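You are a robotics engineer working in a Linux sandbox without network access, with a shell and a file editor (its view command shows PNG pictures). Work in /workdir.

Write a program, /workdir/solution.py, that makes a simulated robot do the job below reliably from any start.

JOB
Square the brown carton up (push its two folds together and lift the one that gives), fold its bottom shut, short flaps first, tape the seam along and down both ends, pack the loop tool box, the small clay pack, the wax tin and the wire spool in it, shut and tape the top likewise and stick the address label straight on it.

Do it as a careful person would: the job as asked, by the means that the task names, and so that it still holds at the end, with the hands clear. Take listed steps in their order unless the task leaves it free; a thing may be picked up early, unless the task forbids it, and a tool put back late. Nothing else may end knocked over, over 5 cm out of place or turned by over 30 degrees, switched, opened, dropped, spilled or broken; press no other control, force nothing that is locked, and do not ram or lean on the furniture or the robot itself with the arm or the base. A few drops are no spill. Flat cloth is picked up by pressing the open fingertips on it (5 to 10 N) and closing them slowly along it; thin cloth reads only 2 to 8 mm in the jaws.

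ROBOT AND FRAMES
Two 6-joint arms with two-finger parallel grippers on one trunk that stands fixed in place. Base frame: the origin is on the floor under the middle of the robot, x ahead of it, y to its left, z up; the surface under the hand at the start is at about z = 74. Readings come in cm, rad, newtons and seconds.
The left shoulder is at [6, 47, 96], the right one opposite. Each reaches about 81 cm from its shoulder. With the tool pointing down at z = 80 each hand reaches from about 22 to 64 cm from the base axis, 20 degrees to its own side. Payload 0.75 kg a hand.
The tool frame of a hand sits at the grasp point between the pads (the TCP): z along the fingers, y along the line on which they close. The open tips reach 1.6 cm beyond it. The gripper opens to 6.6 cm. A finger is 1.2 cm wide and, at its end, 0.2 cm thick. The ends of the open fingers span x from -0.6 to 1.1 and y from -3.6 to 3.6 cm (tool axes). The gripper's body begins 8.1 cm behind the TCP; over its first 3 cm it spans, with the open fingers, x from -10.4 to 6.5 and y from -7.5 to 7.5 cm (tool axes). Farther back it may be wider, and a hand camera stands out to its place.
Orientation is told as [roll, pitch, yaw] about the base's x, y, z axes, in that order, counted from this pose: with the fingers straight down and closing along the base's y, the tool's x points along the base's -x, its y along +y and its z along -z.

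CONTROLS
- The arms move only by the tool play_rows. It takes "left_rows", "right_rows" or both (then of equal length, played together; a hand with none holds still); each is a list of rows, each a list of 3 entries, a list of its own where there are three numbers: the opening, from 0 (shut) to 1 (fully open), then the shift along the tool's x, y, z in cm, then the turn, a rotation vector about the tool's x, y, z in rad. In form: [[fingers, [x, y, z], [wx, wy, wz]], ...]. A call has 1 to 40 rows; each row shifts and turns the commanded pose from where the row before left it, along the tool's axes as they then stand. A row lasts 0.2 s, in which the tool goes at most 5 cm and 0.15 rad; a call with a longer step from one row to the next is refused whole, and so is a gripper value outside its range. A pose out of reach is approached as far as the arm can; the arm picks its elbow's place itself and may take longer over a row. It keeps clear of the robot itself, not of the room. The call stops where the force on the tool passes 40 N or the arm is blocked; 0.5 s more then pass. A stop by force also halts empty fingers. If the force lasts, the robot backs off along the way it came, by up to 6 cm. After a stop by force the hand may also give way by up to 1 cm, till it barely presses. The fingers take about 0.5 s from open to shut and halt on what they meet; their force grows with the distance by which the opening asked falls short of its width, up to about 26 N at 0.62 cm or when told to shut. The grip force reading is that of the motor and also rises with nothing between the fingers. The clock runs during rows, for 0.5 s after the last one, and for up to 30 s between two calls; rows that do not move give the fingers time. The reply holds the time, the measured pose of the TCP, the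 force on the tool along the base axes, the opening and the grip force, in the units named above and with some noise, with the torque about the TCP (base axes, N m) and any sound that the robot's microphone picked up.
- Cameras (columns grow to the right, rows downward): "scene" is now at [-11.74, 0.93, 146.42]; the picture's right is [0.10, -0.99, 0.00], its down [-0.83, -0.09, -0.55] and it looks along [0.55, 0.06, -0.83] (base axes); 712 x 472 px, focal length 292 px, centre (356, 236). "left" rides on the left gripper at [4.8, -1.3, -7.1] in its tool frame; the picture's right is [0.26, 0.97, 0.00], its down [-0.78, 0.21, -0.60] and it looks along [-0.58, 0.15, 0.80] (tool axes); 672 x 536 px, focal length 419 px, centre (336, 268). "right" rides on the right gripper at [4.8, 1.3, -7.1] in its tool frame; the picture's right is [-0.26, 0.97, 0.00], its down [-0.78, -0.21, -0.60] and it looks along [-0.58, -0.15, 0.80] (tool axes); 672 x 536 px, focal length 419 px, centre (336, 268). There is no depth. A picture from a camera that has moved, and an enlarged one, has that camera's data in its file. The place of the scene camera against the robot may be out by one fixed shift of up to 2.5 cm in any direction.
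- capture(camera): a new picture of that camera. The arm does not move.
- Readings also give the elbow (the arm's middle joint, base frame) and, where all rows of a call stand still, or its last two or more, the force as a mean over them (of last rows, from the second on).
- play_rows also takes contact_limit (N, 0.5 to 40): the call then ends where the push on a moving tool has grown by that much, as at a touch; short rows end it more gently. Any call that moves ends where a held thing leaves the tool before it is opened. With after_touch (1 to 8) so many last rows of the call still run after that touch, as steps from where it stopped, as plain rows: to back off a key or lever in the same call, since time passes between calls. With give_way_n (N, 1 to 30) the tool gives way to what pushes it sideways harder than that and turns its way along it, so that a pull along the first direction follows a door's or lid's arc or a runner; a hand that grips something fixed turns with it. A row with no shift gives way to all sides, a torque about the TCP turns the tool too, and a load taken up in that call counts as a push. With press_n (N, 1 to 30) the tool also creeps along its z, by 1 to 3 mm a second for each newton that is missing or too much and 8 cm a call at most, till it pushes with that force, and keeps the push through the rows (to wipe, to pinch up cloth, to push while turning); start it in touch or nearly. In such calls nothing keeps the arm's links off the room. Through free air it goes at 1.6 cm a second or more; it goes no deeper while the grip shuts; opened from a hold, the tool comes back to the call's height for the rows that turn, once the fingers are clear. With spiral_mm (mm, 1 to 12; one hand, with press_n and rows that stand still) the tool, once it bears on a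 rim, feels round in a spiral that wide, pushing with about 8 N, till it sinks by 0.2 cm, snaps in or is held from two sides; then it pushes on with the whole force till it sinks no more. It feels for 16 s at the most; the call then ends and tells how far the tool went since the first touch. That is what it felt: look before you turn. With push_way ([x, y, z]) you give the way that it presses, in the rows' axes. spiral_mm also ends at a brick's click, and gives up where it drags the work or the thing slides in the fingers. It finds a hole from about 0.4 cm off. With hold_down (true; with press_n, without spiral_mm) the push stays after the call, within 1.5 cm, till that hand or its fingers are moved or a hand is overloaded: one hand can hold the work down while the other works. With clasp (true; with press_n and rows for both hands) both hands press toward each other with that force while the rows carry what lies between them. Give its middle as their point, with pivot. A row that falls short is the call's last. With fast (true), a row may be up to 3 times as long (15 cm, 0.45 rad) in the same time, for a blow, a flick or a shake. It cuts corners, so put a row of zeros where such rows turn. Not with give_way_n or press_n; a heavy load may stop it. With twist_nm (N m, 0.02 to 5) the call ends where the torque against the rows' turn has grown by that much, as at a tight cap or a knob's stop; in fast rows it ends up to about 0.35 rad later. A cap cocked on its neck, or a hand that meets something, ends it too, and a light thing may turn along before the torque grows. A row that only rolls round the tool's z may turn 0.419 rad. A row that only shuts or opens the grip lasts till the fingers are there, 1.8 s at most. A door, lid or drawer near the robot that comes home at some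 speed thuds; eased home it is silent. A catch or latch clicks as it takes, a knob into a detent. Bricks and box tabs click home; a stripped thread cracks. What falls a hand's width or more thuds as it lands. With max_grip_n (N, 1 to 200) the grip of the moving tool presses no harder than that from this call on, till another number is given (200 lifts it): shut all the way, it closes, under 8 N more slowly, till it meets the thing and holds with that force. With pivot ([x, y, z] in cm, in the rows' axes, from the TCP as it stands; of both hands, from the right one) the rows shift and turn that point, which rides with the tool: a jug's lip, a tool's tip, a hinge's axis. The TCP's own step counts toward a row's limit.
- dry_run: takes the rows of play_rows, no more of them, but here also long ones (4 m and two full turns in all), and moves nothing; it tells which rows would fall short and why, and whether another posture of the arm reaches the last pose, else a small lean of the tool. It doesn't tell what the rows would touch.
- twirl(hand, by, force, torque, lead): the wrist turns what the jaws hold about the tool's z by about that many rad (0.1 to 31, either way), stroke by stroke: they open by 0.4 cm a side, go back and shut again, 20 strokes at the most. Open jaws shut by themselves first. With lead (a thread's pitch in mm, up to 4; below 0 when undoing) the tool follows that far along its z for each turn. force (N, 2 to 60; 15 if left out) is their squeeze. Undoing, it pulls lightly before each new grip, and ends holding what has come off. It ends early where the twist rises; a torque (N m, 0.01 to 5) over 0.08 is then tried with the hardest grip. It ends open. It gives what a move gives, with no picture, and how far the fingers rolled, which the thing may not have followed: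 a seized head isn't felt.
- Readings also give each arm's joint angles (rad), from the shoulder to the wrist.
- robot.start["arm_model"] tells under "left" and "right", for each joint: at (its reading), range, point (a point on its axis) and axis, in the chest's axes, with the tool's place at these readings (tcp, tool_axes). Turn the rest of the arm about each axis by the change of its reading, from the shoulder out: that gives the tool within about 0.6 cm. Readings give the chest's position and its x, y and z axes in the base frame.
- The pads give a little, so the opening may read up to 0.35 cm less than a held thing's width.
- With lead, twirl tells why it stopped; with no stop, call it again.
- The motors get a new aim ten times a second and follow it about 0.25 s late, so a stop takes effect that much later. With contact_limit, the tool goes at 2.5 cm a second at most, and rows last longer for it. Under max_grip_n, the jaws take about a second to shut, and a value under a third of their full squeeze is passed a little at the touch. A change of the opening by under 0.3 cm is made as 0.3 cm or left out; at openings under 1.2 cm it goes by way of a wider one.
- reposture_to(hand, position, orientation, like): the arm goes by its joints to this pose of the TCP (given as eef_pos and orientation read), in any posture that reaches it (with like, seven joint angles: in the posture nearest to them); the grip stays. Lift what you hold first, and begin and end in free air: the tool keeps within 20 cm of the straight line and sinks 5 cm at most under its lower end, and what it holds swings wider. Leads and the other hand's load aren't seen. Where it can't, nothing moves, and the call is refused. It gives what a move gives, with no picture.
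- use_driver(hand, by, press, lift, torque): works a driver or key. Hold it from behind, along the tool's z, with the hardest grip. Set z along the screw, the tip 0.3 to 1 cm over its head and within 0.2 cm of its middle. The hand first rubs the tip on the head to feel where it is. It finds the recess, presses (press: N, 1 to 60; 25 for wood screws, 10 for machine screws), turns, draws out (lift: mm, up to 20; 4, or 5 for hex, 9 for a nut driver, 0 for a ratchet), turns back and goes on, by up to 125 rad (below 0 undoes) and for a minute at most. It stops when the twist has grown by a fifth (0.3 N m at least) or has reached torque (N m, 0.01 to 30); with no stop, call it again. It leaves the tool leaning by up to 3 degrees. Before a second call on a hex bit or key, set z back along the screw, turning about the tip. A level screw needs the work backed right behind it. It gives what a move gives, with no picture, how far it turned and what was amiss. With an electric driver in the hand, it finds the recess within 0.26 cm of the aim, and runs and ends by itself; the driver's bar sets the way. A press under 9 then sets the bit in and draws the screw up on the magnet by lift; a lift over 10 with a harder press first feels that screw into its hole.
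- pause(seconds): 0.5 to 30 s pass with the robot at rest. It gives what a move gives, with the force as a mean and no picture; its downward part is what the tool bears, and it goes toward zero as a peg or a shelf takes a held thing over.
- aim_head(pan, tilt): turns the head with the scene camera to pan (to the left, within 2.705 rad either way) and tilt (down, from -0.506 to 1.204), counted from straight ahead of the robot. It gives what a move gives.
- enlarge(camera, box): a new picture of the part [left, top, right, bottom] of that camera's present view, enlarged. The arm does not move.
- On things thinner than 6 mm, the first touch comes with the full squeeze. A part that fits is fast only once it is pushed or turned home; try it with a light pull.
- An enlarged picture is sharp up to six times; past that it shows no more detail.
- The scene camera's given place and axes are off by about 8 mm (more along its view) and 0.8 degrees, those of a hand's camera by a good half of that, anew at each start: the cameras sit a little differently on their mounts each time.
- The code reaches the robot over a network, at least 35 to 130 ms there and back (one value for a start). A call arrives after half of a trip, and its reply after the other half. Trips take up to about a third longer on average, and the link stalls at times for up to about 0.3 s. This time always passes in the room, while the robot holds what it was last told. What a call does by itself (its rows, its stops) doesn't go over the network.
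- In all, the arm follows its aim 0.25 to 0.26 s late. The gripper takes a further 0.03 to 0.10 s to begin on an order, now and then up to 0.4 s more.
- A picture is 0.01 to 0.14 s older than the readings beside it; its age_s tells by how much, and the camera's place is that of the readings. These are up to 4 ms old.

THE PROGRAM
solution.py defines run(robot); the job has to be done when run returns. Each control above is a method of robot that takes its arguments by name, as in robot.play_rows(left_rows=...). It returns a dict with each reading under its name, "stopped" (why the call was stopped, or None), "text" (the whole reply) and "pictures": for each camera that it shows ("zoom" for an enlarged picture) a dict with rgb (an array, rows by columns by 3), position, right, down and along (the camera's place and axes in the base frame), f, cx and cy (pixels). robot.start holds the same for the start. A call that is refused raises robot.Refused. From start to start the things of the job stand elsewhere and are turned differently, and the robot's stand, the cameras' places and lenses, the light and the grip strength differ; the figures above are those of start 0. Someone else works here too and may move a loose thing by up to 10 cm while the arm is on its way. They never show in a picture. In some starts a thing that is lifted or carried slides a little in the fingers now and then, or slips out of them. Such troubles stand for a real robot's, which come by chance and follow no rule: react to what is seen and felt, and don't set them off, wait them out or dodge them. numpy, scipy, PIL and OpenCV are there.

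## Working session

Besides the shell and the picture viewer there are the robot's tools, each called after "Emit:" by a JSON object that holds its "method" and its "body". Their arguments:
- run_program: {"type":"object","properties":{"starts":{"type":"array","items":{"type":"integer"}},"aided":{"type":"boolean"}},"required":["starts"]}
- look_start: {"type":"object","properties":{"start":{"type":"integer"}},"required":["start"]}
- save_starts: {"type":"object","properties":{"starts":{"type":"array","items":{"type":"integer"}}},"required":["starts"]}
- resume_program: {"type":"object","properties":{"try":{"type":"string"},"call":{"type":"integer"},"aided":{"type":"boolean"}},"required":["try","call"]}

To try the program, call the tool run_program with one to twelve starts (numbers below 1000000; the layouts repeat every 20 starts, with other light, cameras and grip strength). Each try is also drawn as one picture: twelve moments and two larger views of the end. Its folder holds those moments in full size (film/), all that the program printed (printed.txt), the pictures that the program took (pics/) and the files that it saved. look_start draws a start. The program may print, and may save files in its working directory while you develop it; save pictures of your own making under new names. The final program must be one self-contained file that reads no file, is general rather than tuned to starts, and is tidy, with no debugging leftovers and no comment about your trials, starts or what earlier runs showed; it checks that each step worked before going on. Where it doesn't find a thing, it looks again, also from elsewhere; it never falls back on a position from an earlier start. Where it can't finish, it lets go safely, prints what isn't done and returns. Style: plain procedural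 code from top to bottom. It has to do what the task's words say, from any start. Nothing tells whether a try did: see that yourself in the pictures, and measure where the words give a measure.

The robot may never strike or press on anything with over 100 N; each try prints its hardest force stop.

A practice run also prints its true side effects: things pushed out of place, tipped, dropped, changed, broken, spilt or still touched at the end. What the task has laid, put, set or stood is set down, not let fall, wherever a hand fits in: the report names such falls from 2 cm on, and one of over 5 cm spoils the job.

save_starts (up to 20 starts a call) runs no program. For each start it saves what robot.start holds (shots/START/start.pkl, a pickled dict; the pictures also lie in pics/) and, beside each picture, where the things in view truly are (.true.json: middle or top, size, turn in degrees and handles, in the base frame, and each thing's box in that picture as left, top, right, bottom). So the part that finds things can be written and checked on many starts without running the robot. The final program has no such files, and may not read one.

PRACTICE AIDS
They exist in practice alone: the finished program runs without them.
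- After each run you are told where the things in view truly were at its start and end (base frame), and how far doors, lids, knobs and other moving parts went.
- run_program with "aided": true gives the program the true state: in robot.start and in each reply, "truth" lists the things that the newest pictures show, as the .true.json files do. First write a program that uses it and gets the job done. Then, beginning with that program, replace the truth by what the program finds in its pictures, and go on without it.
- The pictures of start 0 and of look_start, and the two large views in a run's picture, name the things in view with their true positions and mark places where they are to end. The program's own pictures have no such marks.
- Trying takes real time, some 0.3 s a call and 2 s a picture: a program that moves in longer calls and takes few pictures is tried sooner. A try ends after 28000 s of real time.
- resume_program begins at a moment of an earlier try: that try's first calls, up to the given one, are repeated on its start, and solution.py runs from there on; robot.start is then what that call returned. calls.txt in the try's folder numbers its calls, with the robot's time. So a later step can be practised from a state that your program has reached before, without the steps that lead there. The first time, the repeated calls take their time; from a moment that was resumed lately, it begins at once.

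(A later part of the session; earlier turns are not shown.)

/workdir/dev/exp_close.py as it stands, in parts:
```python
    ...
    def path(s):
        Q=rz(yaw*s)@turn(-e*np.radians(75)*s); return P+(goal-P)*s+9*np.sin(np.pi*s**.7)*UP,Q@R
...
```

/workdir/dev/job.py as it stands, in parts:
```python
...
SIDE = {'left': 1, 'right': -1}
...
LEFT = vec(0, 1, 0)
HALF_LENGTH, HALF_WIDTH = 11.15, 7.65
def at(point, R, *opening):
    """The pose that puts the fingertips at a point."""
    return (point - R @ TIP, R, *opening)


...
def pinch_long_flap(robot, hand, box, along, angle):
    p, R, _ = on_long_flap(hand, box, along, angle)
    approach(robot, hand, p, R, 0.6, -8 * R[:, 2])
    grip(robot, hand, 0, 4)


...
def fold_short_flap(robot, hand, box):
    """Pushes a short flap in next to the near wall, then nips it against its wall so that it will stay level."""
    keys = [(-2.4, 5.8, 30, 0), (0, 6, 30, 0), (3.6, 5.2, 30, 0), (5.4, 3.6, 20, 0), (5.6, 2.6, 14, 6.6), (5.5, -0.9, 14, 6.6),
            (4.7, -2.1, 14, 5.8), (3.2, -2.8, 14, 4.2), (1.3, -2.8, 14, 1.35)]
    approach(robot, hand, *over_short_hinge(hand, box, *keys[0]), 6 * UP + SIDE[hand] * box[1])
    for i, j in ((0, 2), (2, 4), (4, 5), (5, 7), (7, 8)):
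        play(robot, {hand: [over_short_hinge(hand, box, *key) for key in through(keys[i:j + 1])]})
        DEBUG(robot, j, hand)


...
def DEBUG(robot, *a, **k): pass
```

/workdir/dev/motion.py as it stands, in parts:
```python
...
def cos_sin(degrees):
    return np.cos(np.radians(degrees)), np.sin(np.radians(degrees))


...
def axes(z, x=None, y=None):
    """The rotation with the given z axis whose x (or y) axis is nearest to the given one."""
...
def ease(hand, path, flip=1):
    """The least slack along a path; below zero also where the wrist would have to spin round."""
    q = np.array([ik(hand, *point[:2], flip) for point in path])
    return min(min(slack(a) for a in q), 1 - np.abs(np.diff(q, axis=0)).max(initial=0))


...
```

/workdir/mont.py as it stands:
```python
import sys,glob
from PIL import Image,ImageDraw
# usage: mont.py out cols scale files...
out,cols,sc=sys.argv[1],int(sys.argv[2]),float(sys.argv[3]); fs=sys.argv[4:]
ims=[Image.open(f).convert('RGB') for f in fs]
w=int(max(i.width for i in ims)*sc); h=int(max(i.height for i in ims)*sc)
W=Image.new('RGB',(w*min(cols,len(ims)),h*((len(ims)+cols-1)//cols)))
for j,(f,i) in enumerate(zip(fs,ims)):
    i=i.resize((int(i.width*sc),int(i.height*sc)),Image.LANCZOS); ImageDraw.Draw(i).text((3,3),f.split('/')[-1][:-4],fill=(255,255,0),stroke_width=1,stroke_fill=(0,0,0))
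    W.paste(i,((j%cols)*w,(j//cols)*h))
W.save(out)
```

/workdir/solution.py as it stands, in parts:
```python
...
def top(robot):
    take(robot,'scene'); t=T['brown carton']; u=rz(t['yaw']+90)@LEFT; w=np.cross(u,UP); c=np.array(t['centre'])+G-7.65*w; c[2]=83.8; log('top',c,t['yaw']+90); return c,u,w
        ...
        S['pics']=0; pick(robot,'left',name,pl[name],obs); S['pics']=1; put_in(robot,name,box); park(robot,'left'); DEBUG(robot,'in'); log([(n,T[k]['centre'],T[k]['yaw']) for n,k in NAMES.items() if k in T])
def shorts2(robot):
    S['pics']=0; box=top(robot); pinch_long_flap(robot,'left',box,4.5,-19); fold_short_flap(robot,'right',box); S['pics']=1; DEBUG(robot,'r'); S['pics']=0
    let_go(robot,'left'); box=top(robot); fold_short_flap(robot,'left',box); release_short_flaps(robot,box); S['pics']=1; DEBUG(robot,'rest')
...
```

```bash
cd /workdir; cat dev/vision.py; cat dev/dbg.py; cat see.sh
```

```text
from motion import *

LENGTH, WIDTH, WALL, SHORT_WALL, FLAP, BOARD = 22.0, 15.0, 9.6, 8.8, 7.62, 0.35
LENS = {'left': vec(4.8, -1.3, -7.1), 'right': vec(4.8, 1.3, -7.1)}
FACING = {'left': axes([-0.58, 0.15, 0.8], x=[0.26, 0.97, 0]), 'right': axes([-0.58, -0.15, 0.8], x=[-0.26, 0.97, 0])}
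PARK = {'left': vec(25, 55, 110), 'right': vec(25, -55, 110)}


# ---------------------------------------------------------------- pictures

def camera_pose(camera, shot, offset=None, mount=None):
    """Where a camera truly was for a picture, given the errors of the joints and of its mount."""
    place, R = shot['position'], axes(shot['along'], x=shot['right'])
    mount = S[camera]['mount'] if mount is None else mount
    if camera == 'scene':
        return place + mount[:3], turn(mount[3:]) @ R
    offset = S[camera]['offset'] if offset is None else offset
    (p0, R0), (p1, R1) = shot['tool'], fk(camera, shot['joints'] + offset)
    return p1 + R1 @ (R0.T @ (place - p0) + mount[:3]), R1 @ turn(mount[3:]) @ R0.T @ R


def take(robot, camera, box=None):
    if box is None:
        shot = dict(note(robot.capture(camera=camera))['pictures'][camera])
    else:
        shot = dict(note(robot.enlarge(camera=camera, box=box))['pictures']['zoom'])
    if camera in HANDS:
        shot.update(tool=read_pose(camera), joints=read_joints(camera))
    shot['pose'] = camera_pose(camera, shot)
    return shot


def project(shot, points, at=None):
    place, R = shot['pose'] if at is None else at
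    d = (np.asarray(points, float) - place) @ R
    return shot['f'] * d[..., :2] / d[..., 2:] + vec(shot['cx'], shot['cy'])


def close_up(robot, centre, radius):
    """An enlarged picture of the scene camera round a point."""
    whole = S['overview']
    u, v = project(whole, centre)
    r = radius * whole['f'] / ((centre - whole['pose'][0]) @ whole['pose'][1][:, 2])
    rows, columns = whole['rgb'].shape[:2]
    box = np.clip([u - 1.5 * r, v - r, u + 1.5 * r, v + r], 0, [columns, rows, columns, rows])
    return take(robot, 'scene', [int(b) for b in box])


def plan_view(shot, z, centre, radius, scale):
    """The picture as if all lay at height z and was seen from above; rows run along x, columns along y."""
    steps = np.arange(-radius, radius, 1 / scale)
    x, y = np.meshgrid(centre[0] + steps, centre[1] + steps, indexing='ij')
    uv = project(shot, np.stack([x, y, np.full_like(x, z)], -1)).astype(np.float32) - 0.5
    return cv2.remap(shot['rgb'], uv[..., 0], uv[..., 1], cv2.INTER_LINEAR).astype(np.float32), x, y


def brownness(rgb):
    """High on card, near zero on the grey table and the black robot."""
    return (rgb[..., 0] - rgb[..., 2]) / (rgb.sum(-1) + 40)


def find_edges(shot, channel, points, along, inward, reach, at=None, least=0.06):
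    """Seeks the step in a channel across each point of a model's edges: image points, normals, found."""
    uv = project(shot, points, at)
    tangent = project(shot, points + 0.1 * along, at) - uv
    normal = tangent[:, ::-1] * vec(-1, 1) / np.linalg.norm(tangent, axis=1, keepdims=True)
    normal *= -np.sign(((project(shot, points + 0.1 * inward, at) - uv) * normal).sum(1, keepdims=True))
    steps = np.arange(-reach - 2, reach + 2.01, 0.25)
    probes = uv[:, None] + steps[None, :, None] * normal[:, None] - 0.5
    values = map_coordinates(channel, [probes[..., 1], probes[..., 0]], order=1, cval=np.nan)
    steps = steps[4:-4]
    fall = np.nan_to_num(values[:, :-8] - values[:, 8:]) * (1 - 0.3 * np.abs(steps) / reach)
    peak = fall.max(1, keepdims=True)
    near = np.clip(fall.argmax(1)[:, None] + np.arange(-4, 5), 0, len(steps) - 1)
    share = np.maximum(np.take_along_axis(fall, near, 1) - 0.5 * peak, 0) + 1e-9
    return uv + normal * ((steps[near] * share).sum(1) / share.sum(1))[:, None], normal, peak[:, 0] > least


def edge_points(edges, spacing=1.2):
    """Points, directions and inward directions along edges given as (from, to, inward)."""
    rows = []
    for a, b, inward in np.array(edges, float):
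        count = max(2, int(np.linalg.norm(b - a) / spacing))
        rows += [(a + (b - a) * t, unit(b - a), inward) for t in np.arange(1, count + 1) / (count + 1)]
    return np.array(rows).transpose(1, 0, 2)


# ---------------------------------------------------------------- the flat carton and the calibration

def flat_model(place):
    """The edges of the flaps that lie on top of the flat carton at (x, y, yaw) of its middle."""
    edges, half, slot = [], (LENGTH + WIDTH) / 2, 0.27
    for s in (1, -1):
        for a, b, root, za, zb in ((WIDTH - half + slot, half - slot, WALL / 2, 1.22, 1.22),
                                   (slot - half, WIDTH - half - slot, SHORT_WALL / 2, 0.71, 1.21)):
            near, far = s * root, s * (root + FLAP)
            edges += [((a, near, za), (a, far, za), (1, 0, 0)), ((b, near, zb), (b, far, zb), (-1, 0, 0)),
                      ((a, far, za), (b, far, zb), (0, -s, 0))]
    points, along, inward = edge_points(edges) @ rz(place[2]).T
    return points + vec(place[0], place[1], TABLE), along, inward


def spot_flat(shot, guess=(42, -15, -90), radius=45, turns=90):
    """The rough (x, y, yaw) of the flat carton in a picture, or None."""
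    view, x, y = plan_view(shot, TABLE + 1, guess, radius, 2)
    seen = view.sum(-1) > 60
    if seen.sum() < 3000:
        return None
    brown = cv2.GaussianBlur(brownness(view), (0, 0), 1)
    score = (seen * np.clip((brown - np.percentile(brown[seen], 15) - 0.08) / 0.03, -1, 1)).astype(np.float32)
    u, v = np.meshgrid(*[np.arange(-26, 26.1, 0.5)] * 2, indexing='ij')
    best = (0, None)
    for yaw in guess[2] + np.arange(-turns, turns, 2):
        c, s = cos_sin(yaw)
        out = np.maximum(np.abs(c * u + s * v) - (LENGTH + WIDTH) / 2, np.abs(c * v - s * u) - WALL / 2 - FLAP)
        shape = ((out < 0) * 1.0 - (out >= 0) * (out < 3)).astype(np.float32)
        match = cv2.filter2D(score, -1, shape, borderType=cv2.BORDER_CONSTANT)
        k = np.unravel_index(match.argmax(), match.shape)
        if match[k] > best[0]:
            best = (match[k], vec(x[k], y[k], yaw))
    return best[1] if best[0] > 2000 else None


def redness(shot):
    return (shot['rgb'][..., 0].astype(np.float32) - shot['rgb'][..., 2]) / 300


def flat_sighting(shot, rough):
    """Matches the flat carton's edges in a picture from a camera whose place is only roughly known."""
    rough = spot_flat(shot, rough, 32, 14)
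    if rough is None:
        return None
    model, (place, R), x = flat_model(rough), shot['pose'], np.zeros(6)
    for reach in (16, 10, 6, 4, 3, 3):
        uv, normal, found = find_edges(shot, redness(shot), *model, reach, (place + x[:3], turn(x[3:] / 30) @ R))

        def misfit(x):
            return ((project(shot, model[0], (place + x[:3], turn(x[3:] / 30) @ R)) - uv) * normal).sum(1)
        x = least_squares(lambda x: np.r_[misfit(x)[found], x * (1 if reach > 8 else 0.1)], x, loss='cauchy', f_scale=max(0.3, reach / 8)).x
    found &= np.abs(misfit(x)) < 1
    return (uv, normal, found) if found.sum() > 60 else None


def viewpoints(hand, centre, count):
    """Reachable poses from which a hand's camera sees a point, with the wrist in many postures."""
    dice, pool = np.random.default_rng(0), []
    for _ in range(1500):
        sight = unit([dice.uniform(-0.6, 0.8), dice.uniform(-0.3, 1.2) * SIGN[hand], -1])
        R = axes(sight, x=[0.3, 1, 0.1]) @ rz(dice.uniform(0, 360)) @ rx(-9) @ FACING[hand].T
        p = centre - sight * dice.uniform(32, 42) - R @ LENS[hand]
        q = ik(hand, p, R)
        if p[2] > TABLE + 20 and 22 < p[0] < 52 and slack(q) > 0.15 and q[4] < 1.7 and abs(q[3]) < 1.6 and abs(q[5]) < 2.5:
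            pool.append((q, p, R))
    chosen = pool[:1]
    while len(chosen) < count:
        chosen.append(max(pool, key=lambda a: min(np.linalg.norm((a[0] - b[0]) * vec(2, 2, 1, 1, 2, 1)) for b in chosen)))
    return [(p, R) for _, p, R in sorted(chosen, key=lambda a: a[0][5])]


def gather_views(robot, rough):
    centre = vec(rough[0], rough[1], TABLE + 1)
    views = [('scene', close_up(robot, centre, 21))]
    for hand in HANDS:
        for p, R in viewpoints(hand, centre, 9):
            try:
                swing(robot, hand, p, R)
            except robot.Refused:
                continue
            note(robot.pause(seconds=0.5))
            views.append((hand, take(robot, hand)))
        swing(robot, hand, PARK[hand], DOWN)
    return views


def fit_errors(views, rough):
    """The errors of the joints and cameras, and the flat carton's place, that best explain the views."""
    def unpack(y):
        errors = {'scene': dict(mount=np.r_[1.5 * y[24:27], np.radians(0.6) * y[27:30]])}
        for hand, z in zip(HANDS, (y[:12], y[12:24])):
            errors[hand] = dict(offset=np.radians([0.7, 0.4, 0.4, 3, 3, 3]) * z[:6],
                                mount=np.r_[FACING[hand] @ (vec(0.3, 0.3, 0.8) * z[6:9]), np.radians(0.3) * z[9:]])
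        return errors, rough + vec(3, 3, 5) * y[30:]

    def distances(y):
        errors, place = unpack(y)
        points = flat_model(place)[0]
        return [((project(shot, points, camera_pose(camera, shot, **errors[camera])) - seen[0]) * seen[1]).sum(1)[seen[2]]
                if seen else np.zeros(0) for (camera, shot), seen in zip(views, sightings)]

    def misfit(y, scale):
        d = np.concatenate(distances(y))
        return np.r_[y, np.sign(d) * scale * np.sqrt(np.log1p((d / scale) ** 2)) / 5]

    sightings, y = [flat_sighting(shot, rough) for _, shot in views], np.zeros(33)
    for scale in (40, 8, 3):
        y = least_squares(misfit, y, args=(scale,), ftol=1e-4).x
    for reach in (8, 4):
        errors, place = unpack(y)
        sightings = [find_edges(shot, redness(shot), *flat_model(place), reach, camera_pose(camera, shot, **errors[camera]))
                     for camera, shot in views]
        y = least_squares(misfit, y, args=(reach / 3,), ftol=1e-4).x
    matched = [camera for (camera, _), d in zip(views, distances(y)) if (np.abs(d) < 2.5).sum() > 50]
    S['fit'] = [np.median(np.abs(d)).round(1) if len(d) else None for d in distances(y)]
    return (*unpack(y), 'scene' in matched and min(matched.count(hand) for hand in HANDS) >= 5)


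def calibrate(robot):
    """Finds the errors of both arms and all three cameras from views of the flat carton; gives its place."""
    S['scene'] = dict(mount=np.zeros(6))
    for hand in HANDS:
        swing(robot, hand, PARK[hand], DOWN)
    note(robot.aim_head(pan=-0.05, tilt=0.85))
    for _ in range(3):
        S['overview'] = take(robot, 'scene')
        rough = spot_flat(S['overview'])
        if rough is None:
            continue
        errors, place, good = fit_errors(gather_views(robot, rough), rough)
        if good:
            for camera in errors:
                S[camera].update(errors[camera])
            S['overview']['pose'] = camera_pose('scene', S['overview'])
            for hand in HANDS:
                swing(robot, hand, PARK[hand], DOWN)
            return place
    raise Failure('the flat carton was not found')
import pickle,json,os,sys,traceback
import numpy as np
from vision import *
np.set_printoptions(precision=2,suppress=True,linewidth=200)
class Counter:
    def __init__(s,robot,n=0): s._r=robot; s.n=n; s.start=robot.start; s.Refused=robot.Refused
    def __getattr__(s,name):
        f=getattr(s._r,name)
        def g(**k):
            s.n+=1
            r=f(**k)
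            if 'truth' in r: T.clear(); T.update({t['name']:t for t in r['truth']}); TT.update(T)
            if r.get('stopped'): log(f'  [{s.n}] STOP',r['stopped'][:150])
            extra=[l for l in r['text'].split('\n') if l and not l.startswith(('left_','right_','time_s','chest','head pan','right joints','left joints','stopped','stops so','taken')) and 'times; it has' not in l and 'the force is the mean' not in l]
            if extra and name!='dry_run': log(f'  [{s.n}] TEXT',extra)
            return r
        return g
T={}; TT={}; REC=[]
_log=[None]
def log(*a):
    if _log[0] is None: _log[0]=open('log.txt','w')
    print(*a,file=_log[0],flush=True)
def st(tag,*hands):
    for h in hands or HANDS:
        REC.append((tag,h,S[h]['sent'],read_joints(h),force(h),np.array(S['read'][h+'_wrist_torque']),S[h]['way'].copy())); pickle.dump(REC,open('rec.pkl','wb'))
        p,R=pose(h); a=S[h]['aim']
        log(tag,h[0],'tip',tip(h).round(1),'e',(p-a[0]).round(1),'er',np.degrees(rotvec(R@a[1].T)).round(0),'F',force(h).round(0),'w',width(h),'q',joints(h).round(1))
def snap(robot,tag,P=None,h=25,cam='scene'):
    p=close_up(robot,np.array(P,float),h) if cam=='scene' and P is not None else take(robot,cam)
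    keep(p,f'{robot.n:04d}_{tag}')
    return p
def keep(p,name):
    os.makedirs('s',exist_ok=True)
    cv2.imwrite(f's/{name}.png',p['rgb'][:,:,::-1]); pickle.dump(({k:v for k,v in p.items() if k!='rgb'},dict(T)),open(f's/{name}.pkl','wb'))
def fetch(f):
    p,t=pickle.load(open(f[:-4]+'.pkl','rb')); p['rgb']=cv2.imread(f)[:,:,::-1].copy(); p['T']=t; return p
def angles(tag):
    d={''.join(w[0] for w in n[13:].replace(' flap','').split()):t['now'] for n,t in T.items() if 'now' in t and 'carton' in n}
    c=T.get('brown carton')
    log(tag,' '.join(f'{k}={d[k]:.0f}' for k in sorted(d,key=lambda k:k[::-1])), (c['centre'],c['yaw']) if c else '')
def drive(robot,stages):
    resumed=robot.start.get('time_s',1)!=0
    if resumed:
        src,name=open('/workdir/resume.txt').read().split()[:2]
        n,state,t,tt=pickle.load(open(f'/workdir/runs/{src}/ck_{name}.pkl','rb'))
        robot=Counter(robot,n); S.clear(); S.update(state); [(S[h].setdefault('carrying',False),S[h].setdefault('contact',TIP),S[h].setdefault('strain',np.zeros(6)),S[h].setdefault('push',np.zeros(3)),S[h].setdefault('goal',(*S[h]['sent'],S[h]['grip']))) for h in HANDS]; T.update(t); TT.update(tt)
        names=[s.__name__ for s in stages]
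        stages=stages[names.index(name)+1:]
    else:
        robot=Counter(robot); begin(robot); T.update({t['name']:t for t in robot.start.get('truth',[])}); TT.update(T)
    try:
        for s in stages:
            s(robot)
            pickle.dump((robot.n,S,T,TT),open(f'ck_{s.__name__}.pkl','wb'))
            log('== done',s.__name__,'call',robot.n,'t',S['read']['time_s'])
    except Exception:
        log(traceback.format_exc()); print('EXC',traceback.format_exc()[-300:])
#!/bin/bash
# see.sh [cols] [scale] [glob] : log + montage of newest run
d=$(ls -d /workdir/runs/* | sort -V | tail -1); echo $d; cat $d/log.txt | cut -c1-260 | tail -${TAIL:-70}
rm -f /workdir/v/a.png; python3 /workdir/mont.py /workdir/v/a.png ${1:-3} ${2:-0.7} $d/s/${3:-*}.png
```

```bash
cd /workdir; ls runs | tail -8; cat runs/080_start6/log.txt | cut -c1-200 | tail -40
```

```text
073_start6
074_start6
075_start6
076_start6
077_start6
078_start6
079_start6
080_start6
top [36.16 -6.8  83.8 ] 3.0
held l tip [35.2 -0.1 82.1] e [-0.6  0.7 -2.3] er [ 2.  1. -1.] F [ 1. -2.  5.] w 4.32 q [0.8 0.6 1.7 1.2 0.5 1.5]
held fb=90 rb=90 bt=-7 ft=-7 lt=118 rt=15 bw=92 lw=88 rw=88 ([42.8, -6.7, 79.0], -87.0)
== done longs2 call 579 t 959.5
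top [36.16 -6.7  83.8 ] 3.0
== done gun2 call 588 t 975.6
[ -1.   -4.5 -32.  -90.    0. ] at [-2.2  0.  -4. ] true [-1.5  0.1 -4.4] pry -1 0 C [-4.5  1.6 -0.6] T -0.16 Fz -10.6 d [-0.  -0.  -0.3]
[ -0.3  -4.5 -32.  -90.    0. ] at [-2.1  0.3 -4.4] true [-1.5  0.5 -5. ] pry 0 0 C [-4.6  1.7 -0.5] T -0.4 Fz -1.9 d [-0.2  0.4 -0.4]
  [597] TEXT ['heard: rip']
wall at [ 1.4 -0.6  5.6] true [ 1.6 -0.3  4.2] pry 8 5 C [-4.4  2.4 -0.5] T -0.17 Fz -11.0 d [-0.2 -0.  -0.4]
[  1.5   1.5 -20.    0.    0. ] at [ 2.5 -0.1  4.2] true [2.5 0.3 2.9] pry 3 1 C [-4.8  1.9 -0.4] T -0.2 Fz -1.7 d [-0.1 -0.7 -1. ]
[  1.5   0.  -15.    0.   14. ] at [-0.2 -0.7  0.4] true [ 0.  -0.3 -0.9] pry 1 0 C [-5.   1.7 -0.3] T 0.03 Fz -2.7 d [0.3 0.6 0.6]
[ 2.8  0.  -5.   0.  14. ] at [ 2.1 -0.1  0.6] true [ 2.2  0.2 -0.6] pry 0 0 C [-4.9  1.7 -0.3] T -0.19 Fz -2.8 d [0.4 1.  0.5]
[ 4.  0.  5.  0. 14.] at [ 4.1 -0.1  0.6] true [ 4.   0.3 -0.7] pry 1 0 C [-5.   1.7 -0.3] T -0.09 Fz -2.1 d [0.4 0.9 0.5]
[ 6.5  0.   7.5  0.  14. ] at [6.7 0.1 0.5] true [ 6.7  0.4 -0.7] pry 0 0 C [-4.9  1.6 -0.3] T -0.07 Fz -2.0 d [0.4 0.8 0.5]
[ 9.  0. 10.  0. 14.] at [ 9.1 -0.2  0.4] true [ 9.   0.2 -0.7] pry 0 0 C [-4.9  1.8 -0.2] T -0.04 Fz -3.5 d [0.5 0.7 0.6]
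half fb=90 rb=90 bt=-7 ft=-7 lt=99 rt=15 bw=92 lw=88 rw=88 ([41.9, 3.7, 79.0], -87.0)
== done tape3 call 617 t 1014.8
[11.2  0.  11.   0.  14. ] at [9.8 0.2 0.4] true [ 8.7  0.5 -0.8] pry 4 1 C [-4.9  2.  -0.4] T -0.75 Fz -3.2 d [0.3 1.7 0.6]
[13.4  0.  12.   0.  14. ] at [10.1  0.2  0.7] true [ 8.7  0.6 -0.5] pry 13 10 C [-4.7  2.8 -0.2] T -0.91 Fz -3.0 d [0.1 2.5 0.4]
[15.6  0.  13.   0.  14. ] at [9.8 0.2 2. ] true [9.2 0.6 0.3] pry 24 25 C [-4.3  3.8 -0.3] T -1.94 Fz -0.1 d [-0.3  2.5 -0.5]
  [624] STOP stopped in row 3 (right hand): the arm was blocked; the commanded pose is now the measured one
[17.8  0.  14.   0.  14. ] at [9.8 0.3 1.8] true [ 9.   0.6 -0.5] pry 23 25 C [-5.   4.1 -0.2] T -0.71 Fz -2.3 d [-0.8  2.5 -0.4]
  [626] STOP stopped in row 4 (right hand): the arm was blocked; the commanded pose is now the measured one
[20.  0. 15.  0. 14.] at [11.2  0.2  0.4] true [ 9.7  0.4 -2.1] pry 25 25 C [-5.3  4.4 -0.3] T -0.74 Fz -0.3 d [-1.2  2.5  0.6]
  [628] STOP stopped in row 4 (right hand): the arm was blocked; the commanded pose is now the measured one
[22.4  0.  22.   0.  14. ] at [14.2 -0.2  0.4] true [10.4 -0.2 -1.8] pry 30 25 C [-5.6  5.4 -0.4] T -0.85 Fz -1.4 d [-1.4  2.5  0.6]
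  [630] TEXT ['heard: snap']
[22.7  0.  31.  22.5  9.5] at [29.3 -1.2  0.7] true [27.4 -0.9 -3.1] pry 12 9 C [-7.3  3.2 -0.3] T -0.53 Fz -3.4 d [-0.3 -2.3 -0.5]
[23.  0. 40. 45.  5.] at [26.1 -0.2  3.2] true [24.6  0.1 -0.8] pry -1 0 C [-8.   1.5 -0.4] T 0.31 Fz -3.5 d [-0.1 -2.4 -0.7]
[22.7 -0.5 46.  90.   2. ] at [23.  -0.7  1.8] true [20.8 -0.2 -1.9] pry -1 0 C [-8.1  1.4 -0.3] T 0.36 Fz 4.4 d [ 0.2  0.7 -2.3]
  [636] TEXT ['right hand out of reach, approached as far as the arm can: row 10 (row 10: joint 2 at its end (1 is at the shoulder); short by 0.5 cm and 0.017 rad)']
wall at [20.9 -0.1  2.5] true [18.4  0.6 -0.8] pry -2 0 C [-8.   1.3 -0.4] T -0.3 Fz 8.9 d [ 0.3  0.  -2.3]
  [639] TEXT ['right hand out of reach, approached as far as the arm can: row 1 (row 1: joint 2 at its end (1 is at the shoulder); short by 1.0 cm and 0.017 rad)']
cut at [20.4 -0.3  2.7] true [17.7  0.5 -0.5] pry -2 0 C [-8.   1.4 -0.3] T -0.42 Fz 12.3 d [ 0.3  0.  -2.3]
  [642] STOP stopped in row 5 (right hand): the arm was blocked (hand on something outside); the commanded pose is now the measured one
cut fb=90 lb=90 bt=0 ft=-81 lt=99 rt=38 bw=92 rw=88 ([39.4, 5.1, 79.0], -93.0)
  [649] STOP stopped in row 12 (right hand): the force on the tool passed its limit at 53 N (the readings are from after the stop); the commanded pose is now the m
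top [ 49.49 -36.85  83.8 ] -74.0
== done tape4 call 661 t 1087.0
```

```bash
cd /workdir; head -30 runs/080_start6/log.txt | cut -c1-180
python3 - <<'E'
import re
s=open('solution.py').read()
s=s.replace("def shorts2(robot):\n    S['pics']=0; box=top(robot); pinch_long_flap(robot,'left',box,4.5,-19); fold_short_flap(robot,'right',box); S['pics']=1; DEBUG(robot,'r'); S['pics']=0",
"def shorts2(robot):\n    S['pics']=1; box=top(robot); DEBUG(robot,'0'); pinch_long_flap(robot,'left',box,4.5,-19); DEBUG(robot,'p','left'); fold_short_flap(robot,'right',box); assert 0; S['pics']=1; DEBUG(robot,'r'); S['pics']=0")
open('solution.py','w').write(s)
s=open('dev/job.py').read()
s=s.replace("    for i, j in ((0, 2), (2, 4), (4, 5), (5, 7), (7, 8)):","    DEBUG(robot, 0, hand)\n    for i, j in ((0, 1), (1, 2), (2, 3), (3, 4)):")
open('dev/job.py','w').write(s)
E
```

```text
top [34.08 -6.14 83.8 ] 17.0
2 r tip [ 32.1 -15.5  88.1] e [ 0.5 -0.7 -0.5] er [-0. -0. -0.] F [-3. -9.  2.] w 0.0 q [ 0.6  0.2  2.   0.7  0.9 -0.1]
4 r tip [ 31.9 -16.2  84.8] e [ 0.  -0.2 -0.4] er [-0. -0.  1.] F [1. 1. 2.] w 6.6 q [0.8 0.3 1.9 0.3 0.9 0.3]
5 r tip [ 32.2 -16.3  82.1] e [ 0.3 -0.2  0.4] er [ 0. -0.  0.] F [ 0. -2. 14.] w 6.6 q [0.7 0.3 2.  0.3 0.8 0.2]
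  [508] STOP stopped in row 10 (right hand): the force on the tool passed its limit at 44 N (the readings are from after the stop); the commanded pose is now the m
7 r tip [ 32.5 -16.7  81.8] e [0. 0. 0.] er [0. 0. 0.] F [-3. -5. 12.] w 4.69 q [0.7 0.3 2.  0.3 0.7 0.2]
8 r tip [ 33.  -17.8  82.2] e [ 0.6 -0.1  1.7] er [ 1. -2.  1.] F [ 0. -9. 18.] w 2.01 q [0.7 0.3 2.  0.3 0.7 0.2]
r fb=90 lb=90 rb=90 bt=-15 lt=0 rt=3 bw=92 lw=88 rw=88 ([40.2, -3.6, 79.4], -71.0)
  [511] STOP stopped in row 2 (right hand): the held thing left the tool; the commanded pose is now the measured one
top [34.45 -5.31 83.8 ] 16.0
2 l tip [29.4  1.3 88.3] e [ 0.1  0.2 -0.2] er [0. 0. 0.] F [-3. 10.  0.] w 0.0 q [ 1.1  0.3  1.8  0.2  0.5 -2. ]
4 l tip [29.1  1.9 85.5] e [ 0.1 -0.3  0.3] er [-1. -1. -0.] F [ 2. -5.  2.] w 6.6 q [ 1.1  0.5  1.6  0.1  0.8 -1.8]
5 l tip [29.1  1.9 82.4] e [ 0.2 -0.4  0.7] er [-1. -1. -0.] F [ 1. -4.  4.] w 6.6 q [ 1.1  0.5  1.6  0.1  0.7 -1.8]
7 l tip [28.7  2.7 80.6] e [ 0.1 -0.7  0.5] er [-1. -0. -0.] F [  4. -10.   0.] w 4.25 q [ 1.1  0.5  1.7  0.1  0.7 -1.9]
  [523] STOP stopped in row 5 (left hand): the held thing left the tool; the commanded pose is now the measured one
8 l tip [28.7  3.9 80.3] e [ 0.2 -0.  -0.2] er [-0. -0.  1.] F [ 2. -6. -1.] w 1.17 q [ 1.1  0.5  1.7  0.1  0.7 -1.8]
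rest lb=90 rb=90 bt=-14 ft=-21 lt=99 rt=7 bw=92 lw=88 rw=88 ([41.1, -3.0, 79.0], -74.0)
== done shorts2 call 527 t 870.7
top [34.75 -4.81 83.8 ] 16.0
left -0.05438674390847478
right 0.3947559428378008
  [541] TEXT ["left hand out of reach, approached as far as the arm can: row 3 (row 3: the arm can't take that pose from this posture; short by 1.2 cm and 0.087 rad)"]
bent l tip [24.9 -1.7 89.1] e [-0.1 -0.  -0.1] er [ 0. -0.  0.] F [ 0. -2.  1.] w 0.27 q [ 1.2  0.3  2.  -0.5  0.1  0.3]
bent r tip [ 44.3 -10.5  89.6] e [0. 0. 0.] er [0. 0. 0.] F [-1.  1.  6.] w 0.31 q [0.5 0.6 1.5 0.9 1.1 1.4]
  [545] TEXT ["left hand out of reach, approached as far as the arm can: row 1 (row 1: the arm can't take that pose from this posture; short by 0.6 cm and 0.122 rad)"]
rest fb=90 rb=90 bt=-14 ft=-11 lt=99 rt=11 bw=92 lw=88 rw=88 ([41.9, -5.9, 79.0], -83.0)
== done bend2 call 552 t 910.2
top [35.31 -6.53 83.8 ] 7.0
  [564] STOP stopped in row 8 (right hand): the force on the tool passed its limit at 40 N (the readings are from after the stop); the commanded pose is now the me
45 l tip [41.2 -5.8 90.7] e [0. 0. 0.] er [0. 0. 0.] F [-5.  4. -0.] w 0.0 q [0.8 0.7 1.3 0.8 0.7 0.3]
```

Emit:
{"method": "resume_program", "body": {"try": "079_start6", "call": 495, "aided": true}}

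```text
start 6: the program ran to its end; ended at 827 s after 19 calls; force stops 0; side effects: kit carton back top is still touched; picture: runs/081_start6/film.png
truly, at the start (base frame, cm): brown carton middle [43.0, -10.7, 74.2], turned -80.0 degrees; loop tool box middle [42.2, 18.3, 75.2], turned 100.0 degrees; brown carton inside top [38.9, -11.4, 81.8], turned -80.0 degrees; small clay pack middle [31.9, 14.1, 75.6], turned -54.0 degrees; wax tin middle [39.5, 36.2, 75.3], turned -137.0 degrees; wire spool middle [30.4, 30.6, 75.7], turned 36.0 degrees; address label middle [55.0, 20.1, 81.5], turned -83.0 degrees; brown carton left bottom flap middle [34.3, -8.7, 74.8], turned to 0.0 degrees (shut 90.0, open 0.0); lid middle [41.0, 47.5, 84.6], turned -90.0 degrees; brown carton front bottom flap middle [34.5, -12.2, 74.2], turned to 0.0 degrees (shut 90.0, open 0.0); brown carton left wall middle [42.4, -7.2, 74.8], turned to 2.0 degrees (shut 90.0, open 0.0); brown carton left top flap middle [50.5, -5.8, 74.8], turned to 0.0 degrees (shut 90.0, open 0.0); brown carton front top flap middle [51.5, -9.2, 74.2], turned to 0.0 degrees (shut 90.0, open 0.0); shellac tub middle [41.0, 47.5, 79.4], turned -90.0 degrees; brown carton back bottom flap middle [37.1, -27.0, 75.1], turned to 0.0 degrees (shut 90.0, open 0.0); brown carton back wall middle [45.6, -25.5, 75.1], turned to 178.0 degrees (shut 90.0, open 0.0)
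truly, at the end (base frame, cm): brown carton middle [40.6, -4.2, 79.0], turned -73.0 degrees; loop tool box middle [36.7, -5.6, 75.9], turned 106.0 degrees; small clay pack middle [30.5, -7.4, 76.3], turned -76.0 degrees; wax tin middle [39.9, 36.2, 75.3], turned -137.0 degrees; address label middle [55.0, 20.1, 81.5], turned -83.0 degrees; brown carton right top flap middle [36.0, -15.7, 86.8], turned to 28.2 degrees (shut 90.0, open 0.0); brown carton back top flap middle [24.9, -9.5, 87.4], turned to -18.3 degrees (shut 90.0, open 0.0); brown carton right wall middle [36.5, -17.4, 79.0], turned to 87.7 degrees (shut 90.0, open 0.0); brown carton left top flap middle [30.2, 4.0, 87.2], turned to 0.3 degrees (shut 90.0, open 0.0); brown carton back wall middle [26.1, -9.2, 79.0], turned to 92.3 degrees (shut 90.0, open 0.0); brown carton right bottom flap middle [35.3, -13.8, 74.6], turned to 90.0 degrees (shut 90.0, open 0.0); brown carton left wall middle [30.1, 4.0, 79.0], turned to 87.7 degrees (shut 90.0, open 0.0); brown carton back bottom flap middle [29.7, -8.1, 74.2], turned to 90.3 degrees (shut 90.0, open 0.0); brown carton front top flap middle [41.9, -3.8, 87.4], turned to -20.8 degrees (shut 90.0, open 0.0); brown carton left bottom flap middle [31.4, 0.4, 74.6], turned to 90.0 degrees (shut 90.0, open 0.0); brown carton front bottom flap middle [37.0, -5.3, 74.2], turned to 90.3 degrees (shut 90.0, open 0.0)
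truly, parts that move: brown carton left bottom flap turns from 90 (shut) to 0 (open) degrees: 0 at the start, 0 to 90 on the way, 90 at the end; brown carton front bottom flap turns from 90 (shut) to 0 (open) degrees: 0 at the start, 0 to 90.3 on the way, 90.3 at the end; brown carton left wall turns from 90 (shut) to 0 (open) degrees: 2 at the start, 2 to 87.7 on the way, 87.7 at the end; brown carton left top flap turns from 90 (shut) to 0 (open) degrees: 0 at the start, 0 to 0.3 on the way, 0.3 at the end; brown carton front top flap turns from 90 (shut) to 0 (open) degrees: 0 at the start, -20.9 to 0 on the way, -20.8 at the end; brown carton back bottom flap turns from 90 (shut) to 0 (open) degrees: 0 at the start, 0 to 90.3 on the way, 90.3 at the end; brown carton back wall turns from 90 (shut) to 0 (open) degrees: 178 at the start, 92.3 to 178 on the way, 92.3 at the end; brown carton back top flap turns from 90 (shut) to 0 (open) degrees: -19 at the start, -19 to -17.7 on the way, -18.3 at the end
EXC ,-19); DEBUG(robot,'p','left'); fold_short_flap(robot,'right',box); assert 0; S['pics']=1; DEBUG(robot,'r'); S['pics']=0
                                                                                                                                                                  ^
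AssertionError
```

```bash
cd /workdir; TAIL=60 ./see.sh 4 0.55 | sed 's/  */ /g' | cut -c1-150
```

```text
/workdir/runs/081_start6
top [34.08 -6.14 83.8 ] 17.0
0 ([40.4, -4.2, 79.0], -73.0)
p l tip [24. -4.5 87.9] e [-0. 0. -0.2] er [0. 0. 0.] F [-2. 1. 4.] w 0.24 q [ 1.4 0.4 1.8 -0.8 0.5 0.6]
p fb=90 lb=90 rb=90 bt=-18 ft=-21 lt=0 rt=-1 bw=92 lw=88 ([40.6, -4.2, 79.0], -73.0)
0 r tip [ 33.4 -20.5 89.2] e [ 0.1 0. -0. ] er [ 0. -0. -0.] F [-0. 0. 2.] w 0.0 q [ 0.5 0.1 2. 0.6 1. -0.2]
0 lb=90 rb=90 bt=-18 ft=-21 lt=0 rt=-1 bw=92 lw=88 rw=88 ([40.6, -4.2, 79.0], -73.0)
1 r tip [ 32.7 -18.5 89.5] e [ 0.1 -0.3 0.1] er [ 0. 0. -0.] F [-4. -6. 0.] w 0.0 q [ 0.5 0.1 2. 0.6 0.9 -0.1]
1 lb=90 rb=90 bt=-18 ft=-21 lt=0 rt=7 bw=92 lw=88 rw=88 ([40.6, -4.2, 79.0], -73.0)
2 r tip [ 31.9 -15.3 88.5] e [ 0.4 -0.5 -0.1] er [-0. -0. -0.] F [-4. -8. 1.] w 0.0 q [ 0.6 0.2 2. 0.7 0.9 -0.1]
2 lb=90 rb=90 bt=-18 ft=-21 lt=0 rt=39 bw=92 lw=88 rw=88 ([40.6, -4.2, 79.0], -73.0)
3 r tip [ 31.3 -13.4 87.1] e [ 0.3 -0.3 0.1] er [-0. -1. -0.] F [-3. -7. 1.] w 0.0 q [0.8 0.2 1.9 0.4 0.9 0.2]
3 lb=90 rb=90 bt=-18 ft=-21 lt=0 rt=60 bw=92 lw=88 rw=88 ([40.6, -4.2, 79.0], -73.0)
4 r tip [ 32. -16. 85.3] e [0.1 0. 0.1] er [ 0. -0. 0.] F [0. 1. 2.] w 6.56 q [0.8 0.3 1.9 0.3 0.9 0.3]
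4 lb=90 rb=90 bt=-18 ft=-21 lt=0 rt=28 bw=92 lw=88 rw=88 ([40.6, -4.2, 79.0], -73.0)
Traceback (most recent call last):
 File "/workdir/dev/dbg.py", line 53, in drive
 s(robot)
 ~^^^^^^^
 File "solution.py", line 100, in shorts2
 S['pics']=1; box=top(robot); DEBUG(robot,'0'); pinch_long_flap(robot,'left',box,4.5,-19); DEBUG(robot,'p','left'); fold_short_flap(robot,'right',box)
 ^
AssertionError
```

View /workdir/v/a.png

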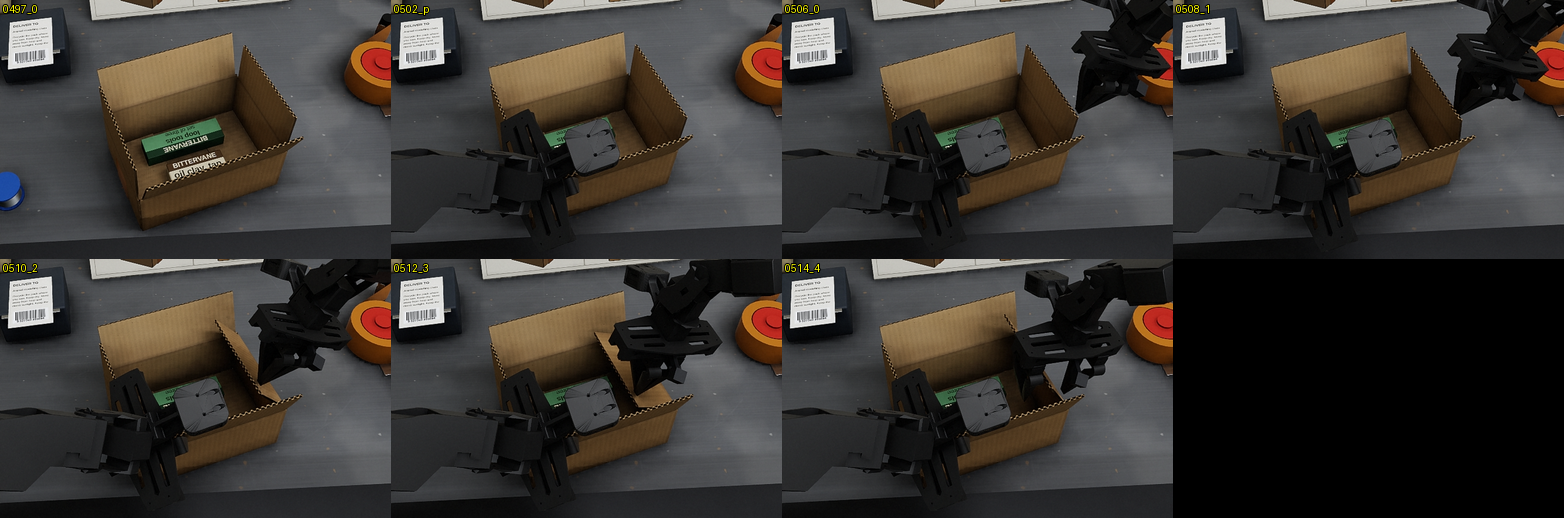

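```bash
cd /workdir; cat > /tmp/e1.py <<'E'
import sys; sys.path.insert(0,'/workdir/dev')
from job import *
def olf(hand, box, along, angle, lean):
    (c, u, w), k = box, SIDE[hand]
    flap = np.array(cos_sin(angle)) @ [UP, k * w]
    R = axes(-np.array(cos_sin(lean)) @ [flap, k * u], x=u)
    return at(c - k * HALF_WIDTH * w + along * k * u + 4.5 * flap, R)
for z in (83.8,91.2):
  for cx,cy in ((33.5,-9.5),(35,-6.5),(33.5,-6.5)):
    u=rz(11)@LEFT; box=vec(cx,cy,z),u,np.cross(u,UP)
    for hand in HANDS:
      for along in (4.5,6.5):
        print(z,cx,cy,hand[0],along,[round(float(ease(hand,[olf(hand,box,along,a,l) for a in range(-22,53,4)])),2) for l in range(0,66,5)])
E
python3 /tmp/e1.py
```

```text
83.8 33.5 -9.5 l 4.5 [-0.25, -0.25, 0.03, 0.2, 0.28, 0.35, 0.41, 0.28, 0.14, -0.01, -2.9, -4.92, -5.09, -5.17]
83.8 33.5 -9.5 l 6.5 [-0.25, 0.04, 0.2, 0.29, 0.36, 0.42, 0.39, 0.25, 0.1, -0.05, -4.04, -4.97, -5.11, -5.18]
83.8 33.5 -9.5 r 4.5 [-5.08, -5.03, -4.94, -4.75, -4.14, -5.08, 0.03, 0.16, 0.29, 0.41, 0.53, 0.54, 0.53, 0.52]
83.8 33.5 -9.5 r 6.5 [-5.07, -5.01, -4.89, -4.63, -3.63, -5.17, 0.07, 0.2, 0.33, 0.45, 0.55, 0.55, 0.54, 0.52]
83.8 35 -6.5 l 4.5 [-0.25, -0.09, 0.17, 0.27, 0.34, 0.4, 0.37, 0.22, 0.08, -0.06, -4.26, -5.02, -5.12, -5.18]
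83.8 35 -6.5 l 6.5 [-0.06, 0.17, 0.27, 0.34, 0.4, 0.45, 0.33, 0.19, 0.05, -0.29, -4.57, -5.04, -5.13, -5.19]
83.8 35 -6.5 r 4.5 [-5.1, -5.05, -4.98, -4.83, -4.38, -2.53, -0.03, 0.12, 0.24, 0.37, 0.45, 0.46, 0.46, 0.45]
83.8 35 -6.5 r 6.5 [-5.08, -5.03, -4.94, -4.74, -4.04, -4.97, 0.03, 0.16, 0.28, 0.41, 0.47, 0.47, 0.47, 0.46]
83.8 33.5 -6.5 l 4.5 [-0.25, 0.12, 0.23, 0.31, 0.38, 0.43, 0.37, 0.23, 0.08, -0.06, -4.49, -4.98, -5.13, -5.18]
83.8 33.5 -6.5 l 6.5 [0.13, 0.23, 0.31, 0.38, 0.44, 0.47, 0.33, 0.19, 0.05, -0.1, -4.67, -5.01, -5.14, -5.19]
83.8 33.5 -6.5 r 4.5 [-5.1, -5.06, -4.99, -4.85, -4.48, -2.4, -5.13, 0.11, 0.24, 0.36, 0.48, 0.5, 0.5, 0.49]
83.8 33.5 -6.5 r 6.5 [-5.09, -5.04, -4.96, -4.78, -4.23, -3.57, 0.01, 0.14, 0.27, 0.4, 0.51, 0.51, 0.51, 0.5]
91.2 33.5 -9.5 l 4.5 [-0.25, -0.25, -0.25, 0.18, 0.37, 0.45, 0.51, 0.48, 0.34, 0.19, 0.05, -0.17, -4.69, -5.09]
91.2 33.5 -9.5 l 6.5 [-0.25, -0.25, 0.17, 0.36, 0.45, 0.52, 0.58, 0.45, 0.31, 0.16, 0.02, -1.0, -4.81, -5.1]
91.2 33.5 -9.5 r 4.5 [-5.11, -5.08, -5.02, -4.92, -4.69, -3.83, -0.06, 0.08, 0.22, 0.35, 0.48, 0.58, 0.6, 0.61]
91.2 33.5 -9.5 r 6.5 [-5.1, -5.06, -5.0, -4.87, -4.52, -2.36, -0.01, 0.13, 0.26, 0.4, 0.52, 0.55, 0.57, 0.58]
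91.2 35 -6.5 l 4.5 [-0.25, -0.25, 0.09, 0.32, 0.43, 0.5, 0.56, 0.43, 0.29, 0.15, 0.0, -1.88, -4.88, -5.12]
91.2 35 -6.5 l 6.5 [-0.25, 0.08, 0.23, 0.35, 0.47, 0.56, 0.54, 0.4, 0.26, 0.12, -0.02, -3.7, -4.93, -5.12]
91.2 35 -6.5 r 4.5 [-5.12, -5.09, -5.04, -4.95, -4.76, -4.09, -0.44, 0.04, 0.17, 0.31, 0.43, 0.56, 0.58, 0.58]
91.2 35 -6.5 r 6.5 [-5.11, -5.07, -5.02, -4.91, -4.64, -3.4, -0.05, 0.08, 0.22, 0.35, 0.48, 0.56, 0.58, 0.59]
91.2 33.5 -6.5 l 4.5 [-0.25, -0.1, 0.23, 0.37, 0.47, 0.54, 0.57, 0.43, 0.29, 0.15, 0.0, -1.72, -4.92, -5.1]
91.2 33.5 -6.5 l 6.5 [-0.07, 0.15, 0.28, 0.4, 0.5, 0.6, 0.54, 0.41, 0.27, 0.12, -0.02, -3.16, -4.95, -5.13]
91.2 33.5 -6.5 r 4.5 [-5.13, -5.1, -5.05, -4.98, -4.82, -4.37, -3.9, 0.02, 0.16, 0.29, 0.42, 0.54, 0.62, 0.62]
91.2 33.5 -6.5 r 6.5 [-5.12, -5.08, -5.03, -4.94, -4.72, -3.97, -0.08, 0.06, 0.2, 0.33, 0.46, 0.58, 0.6, 0.62]
```

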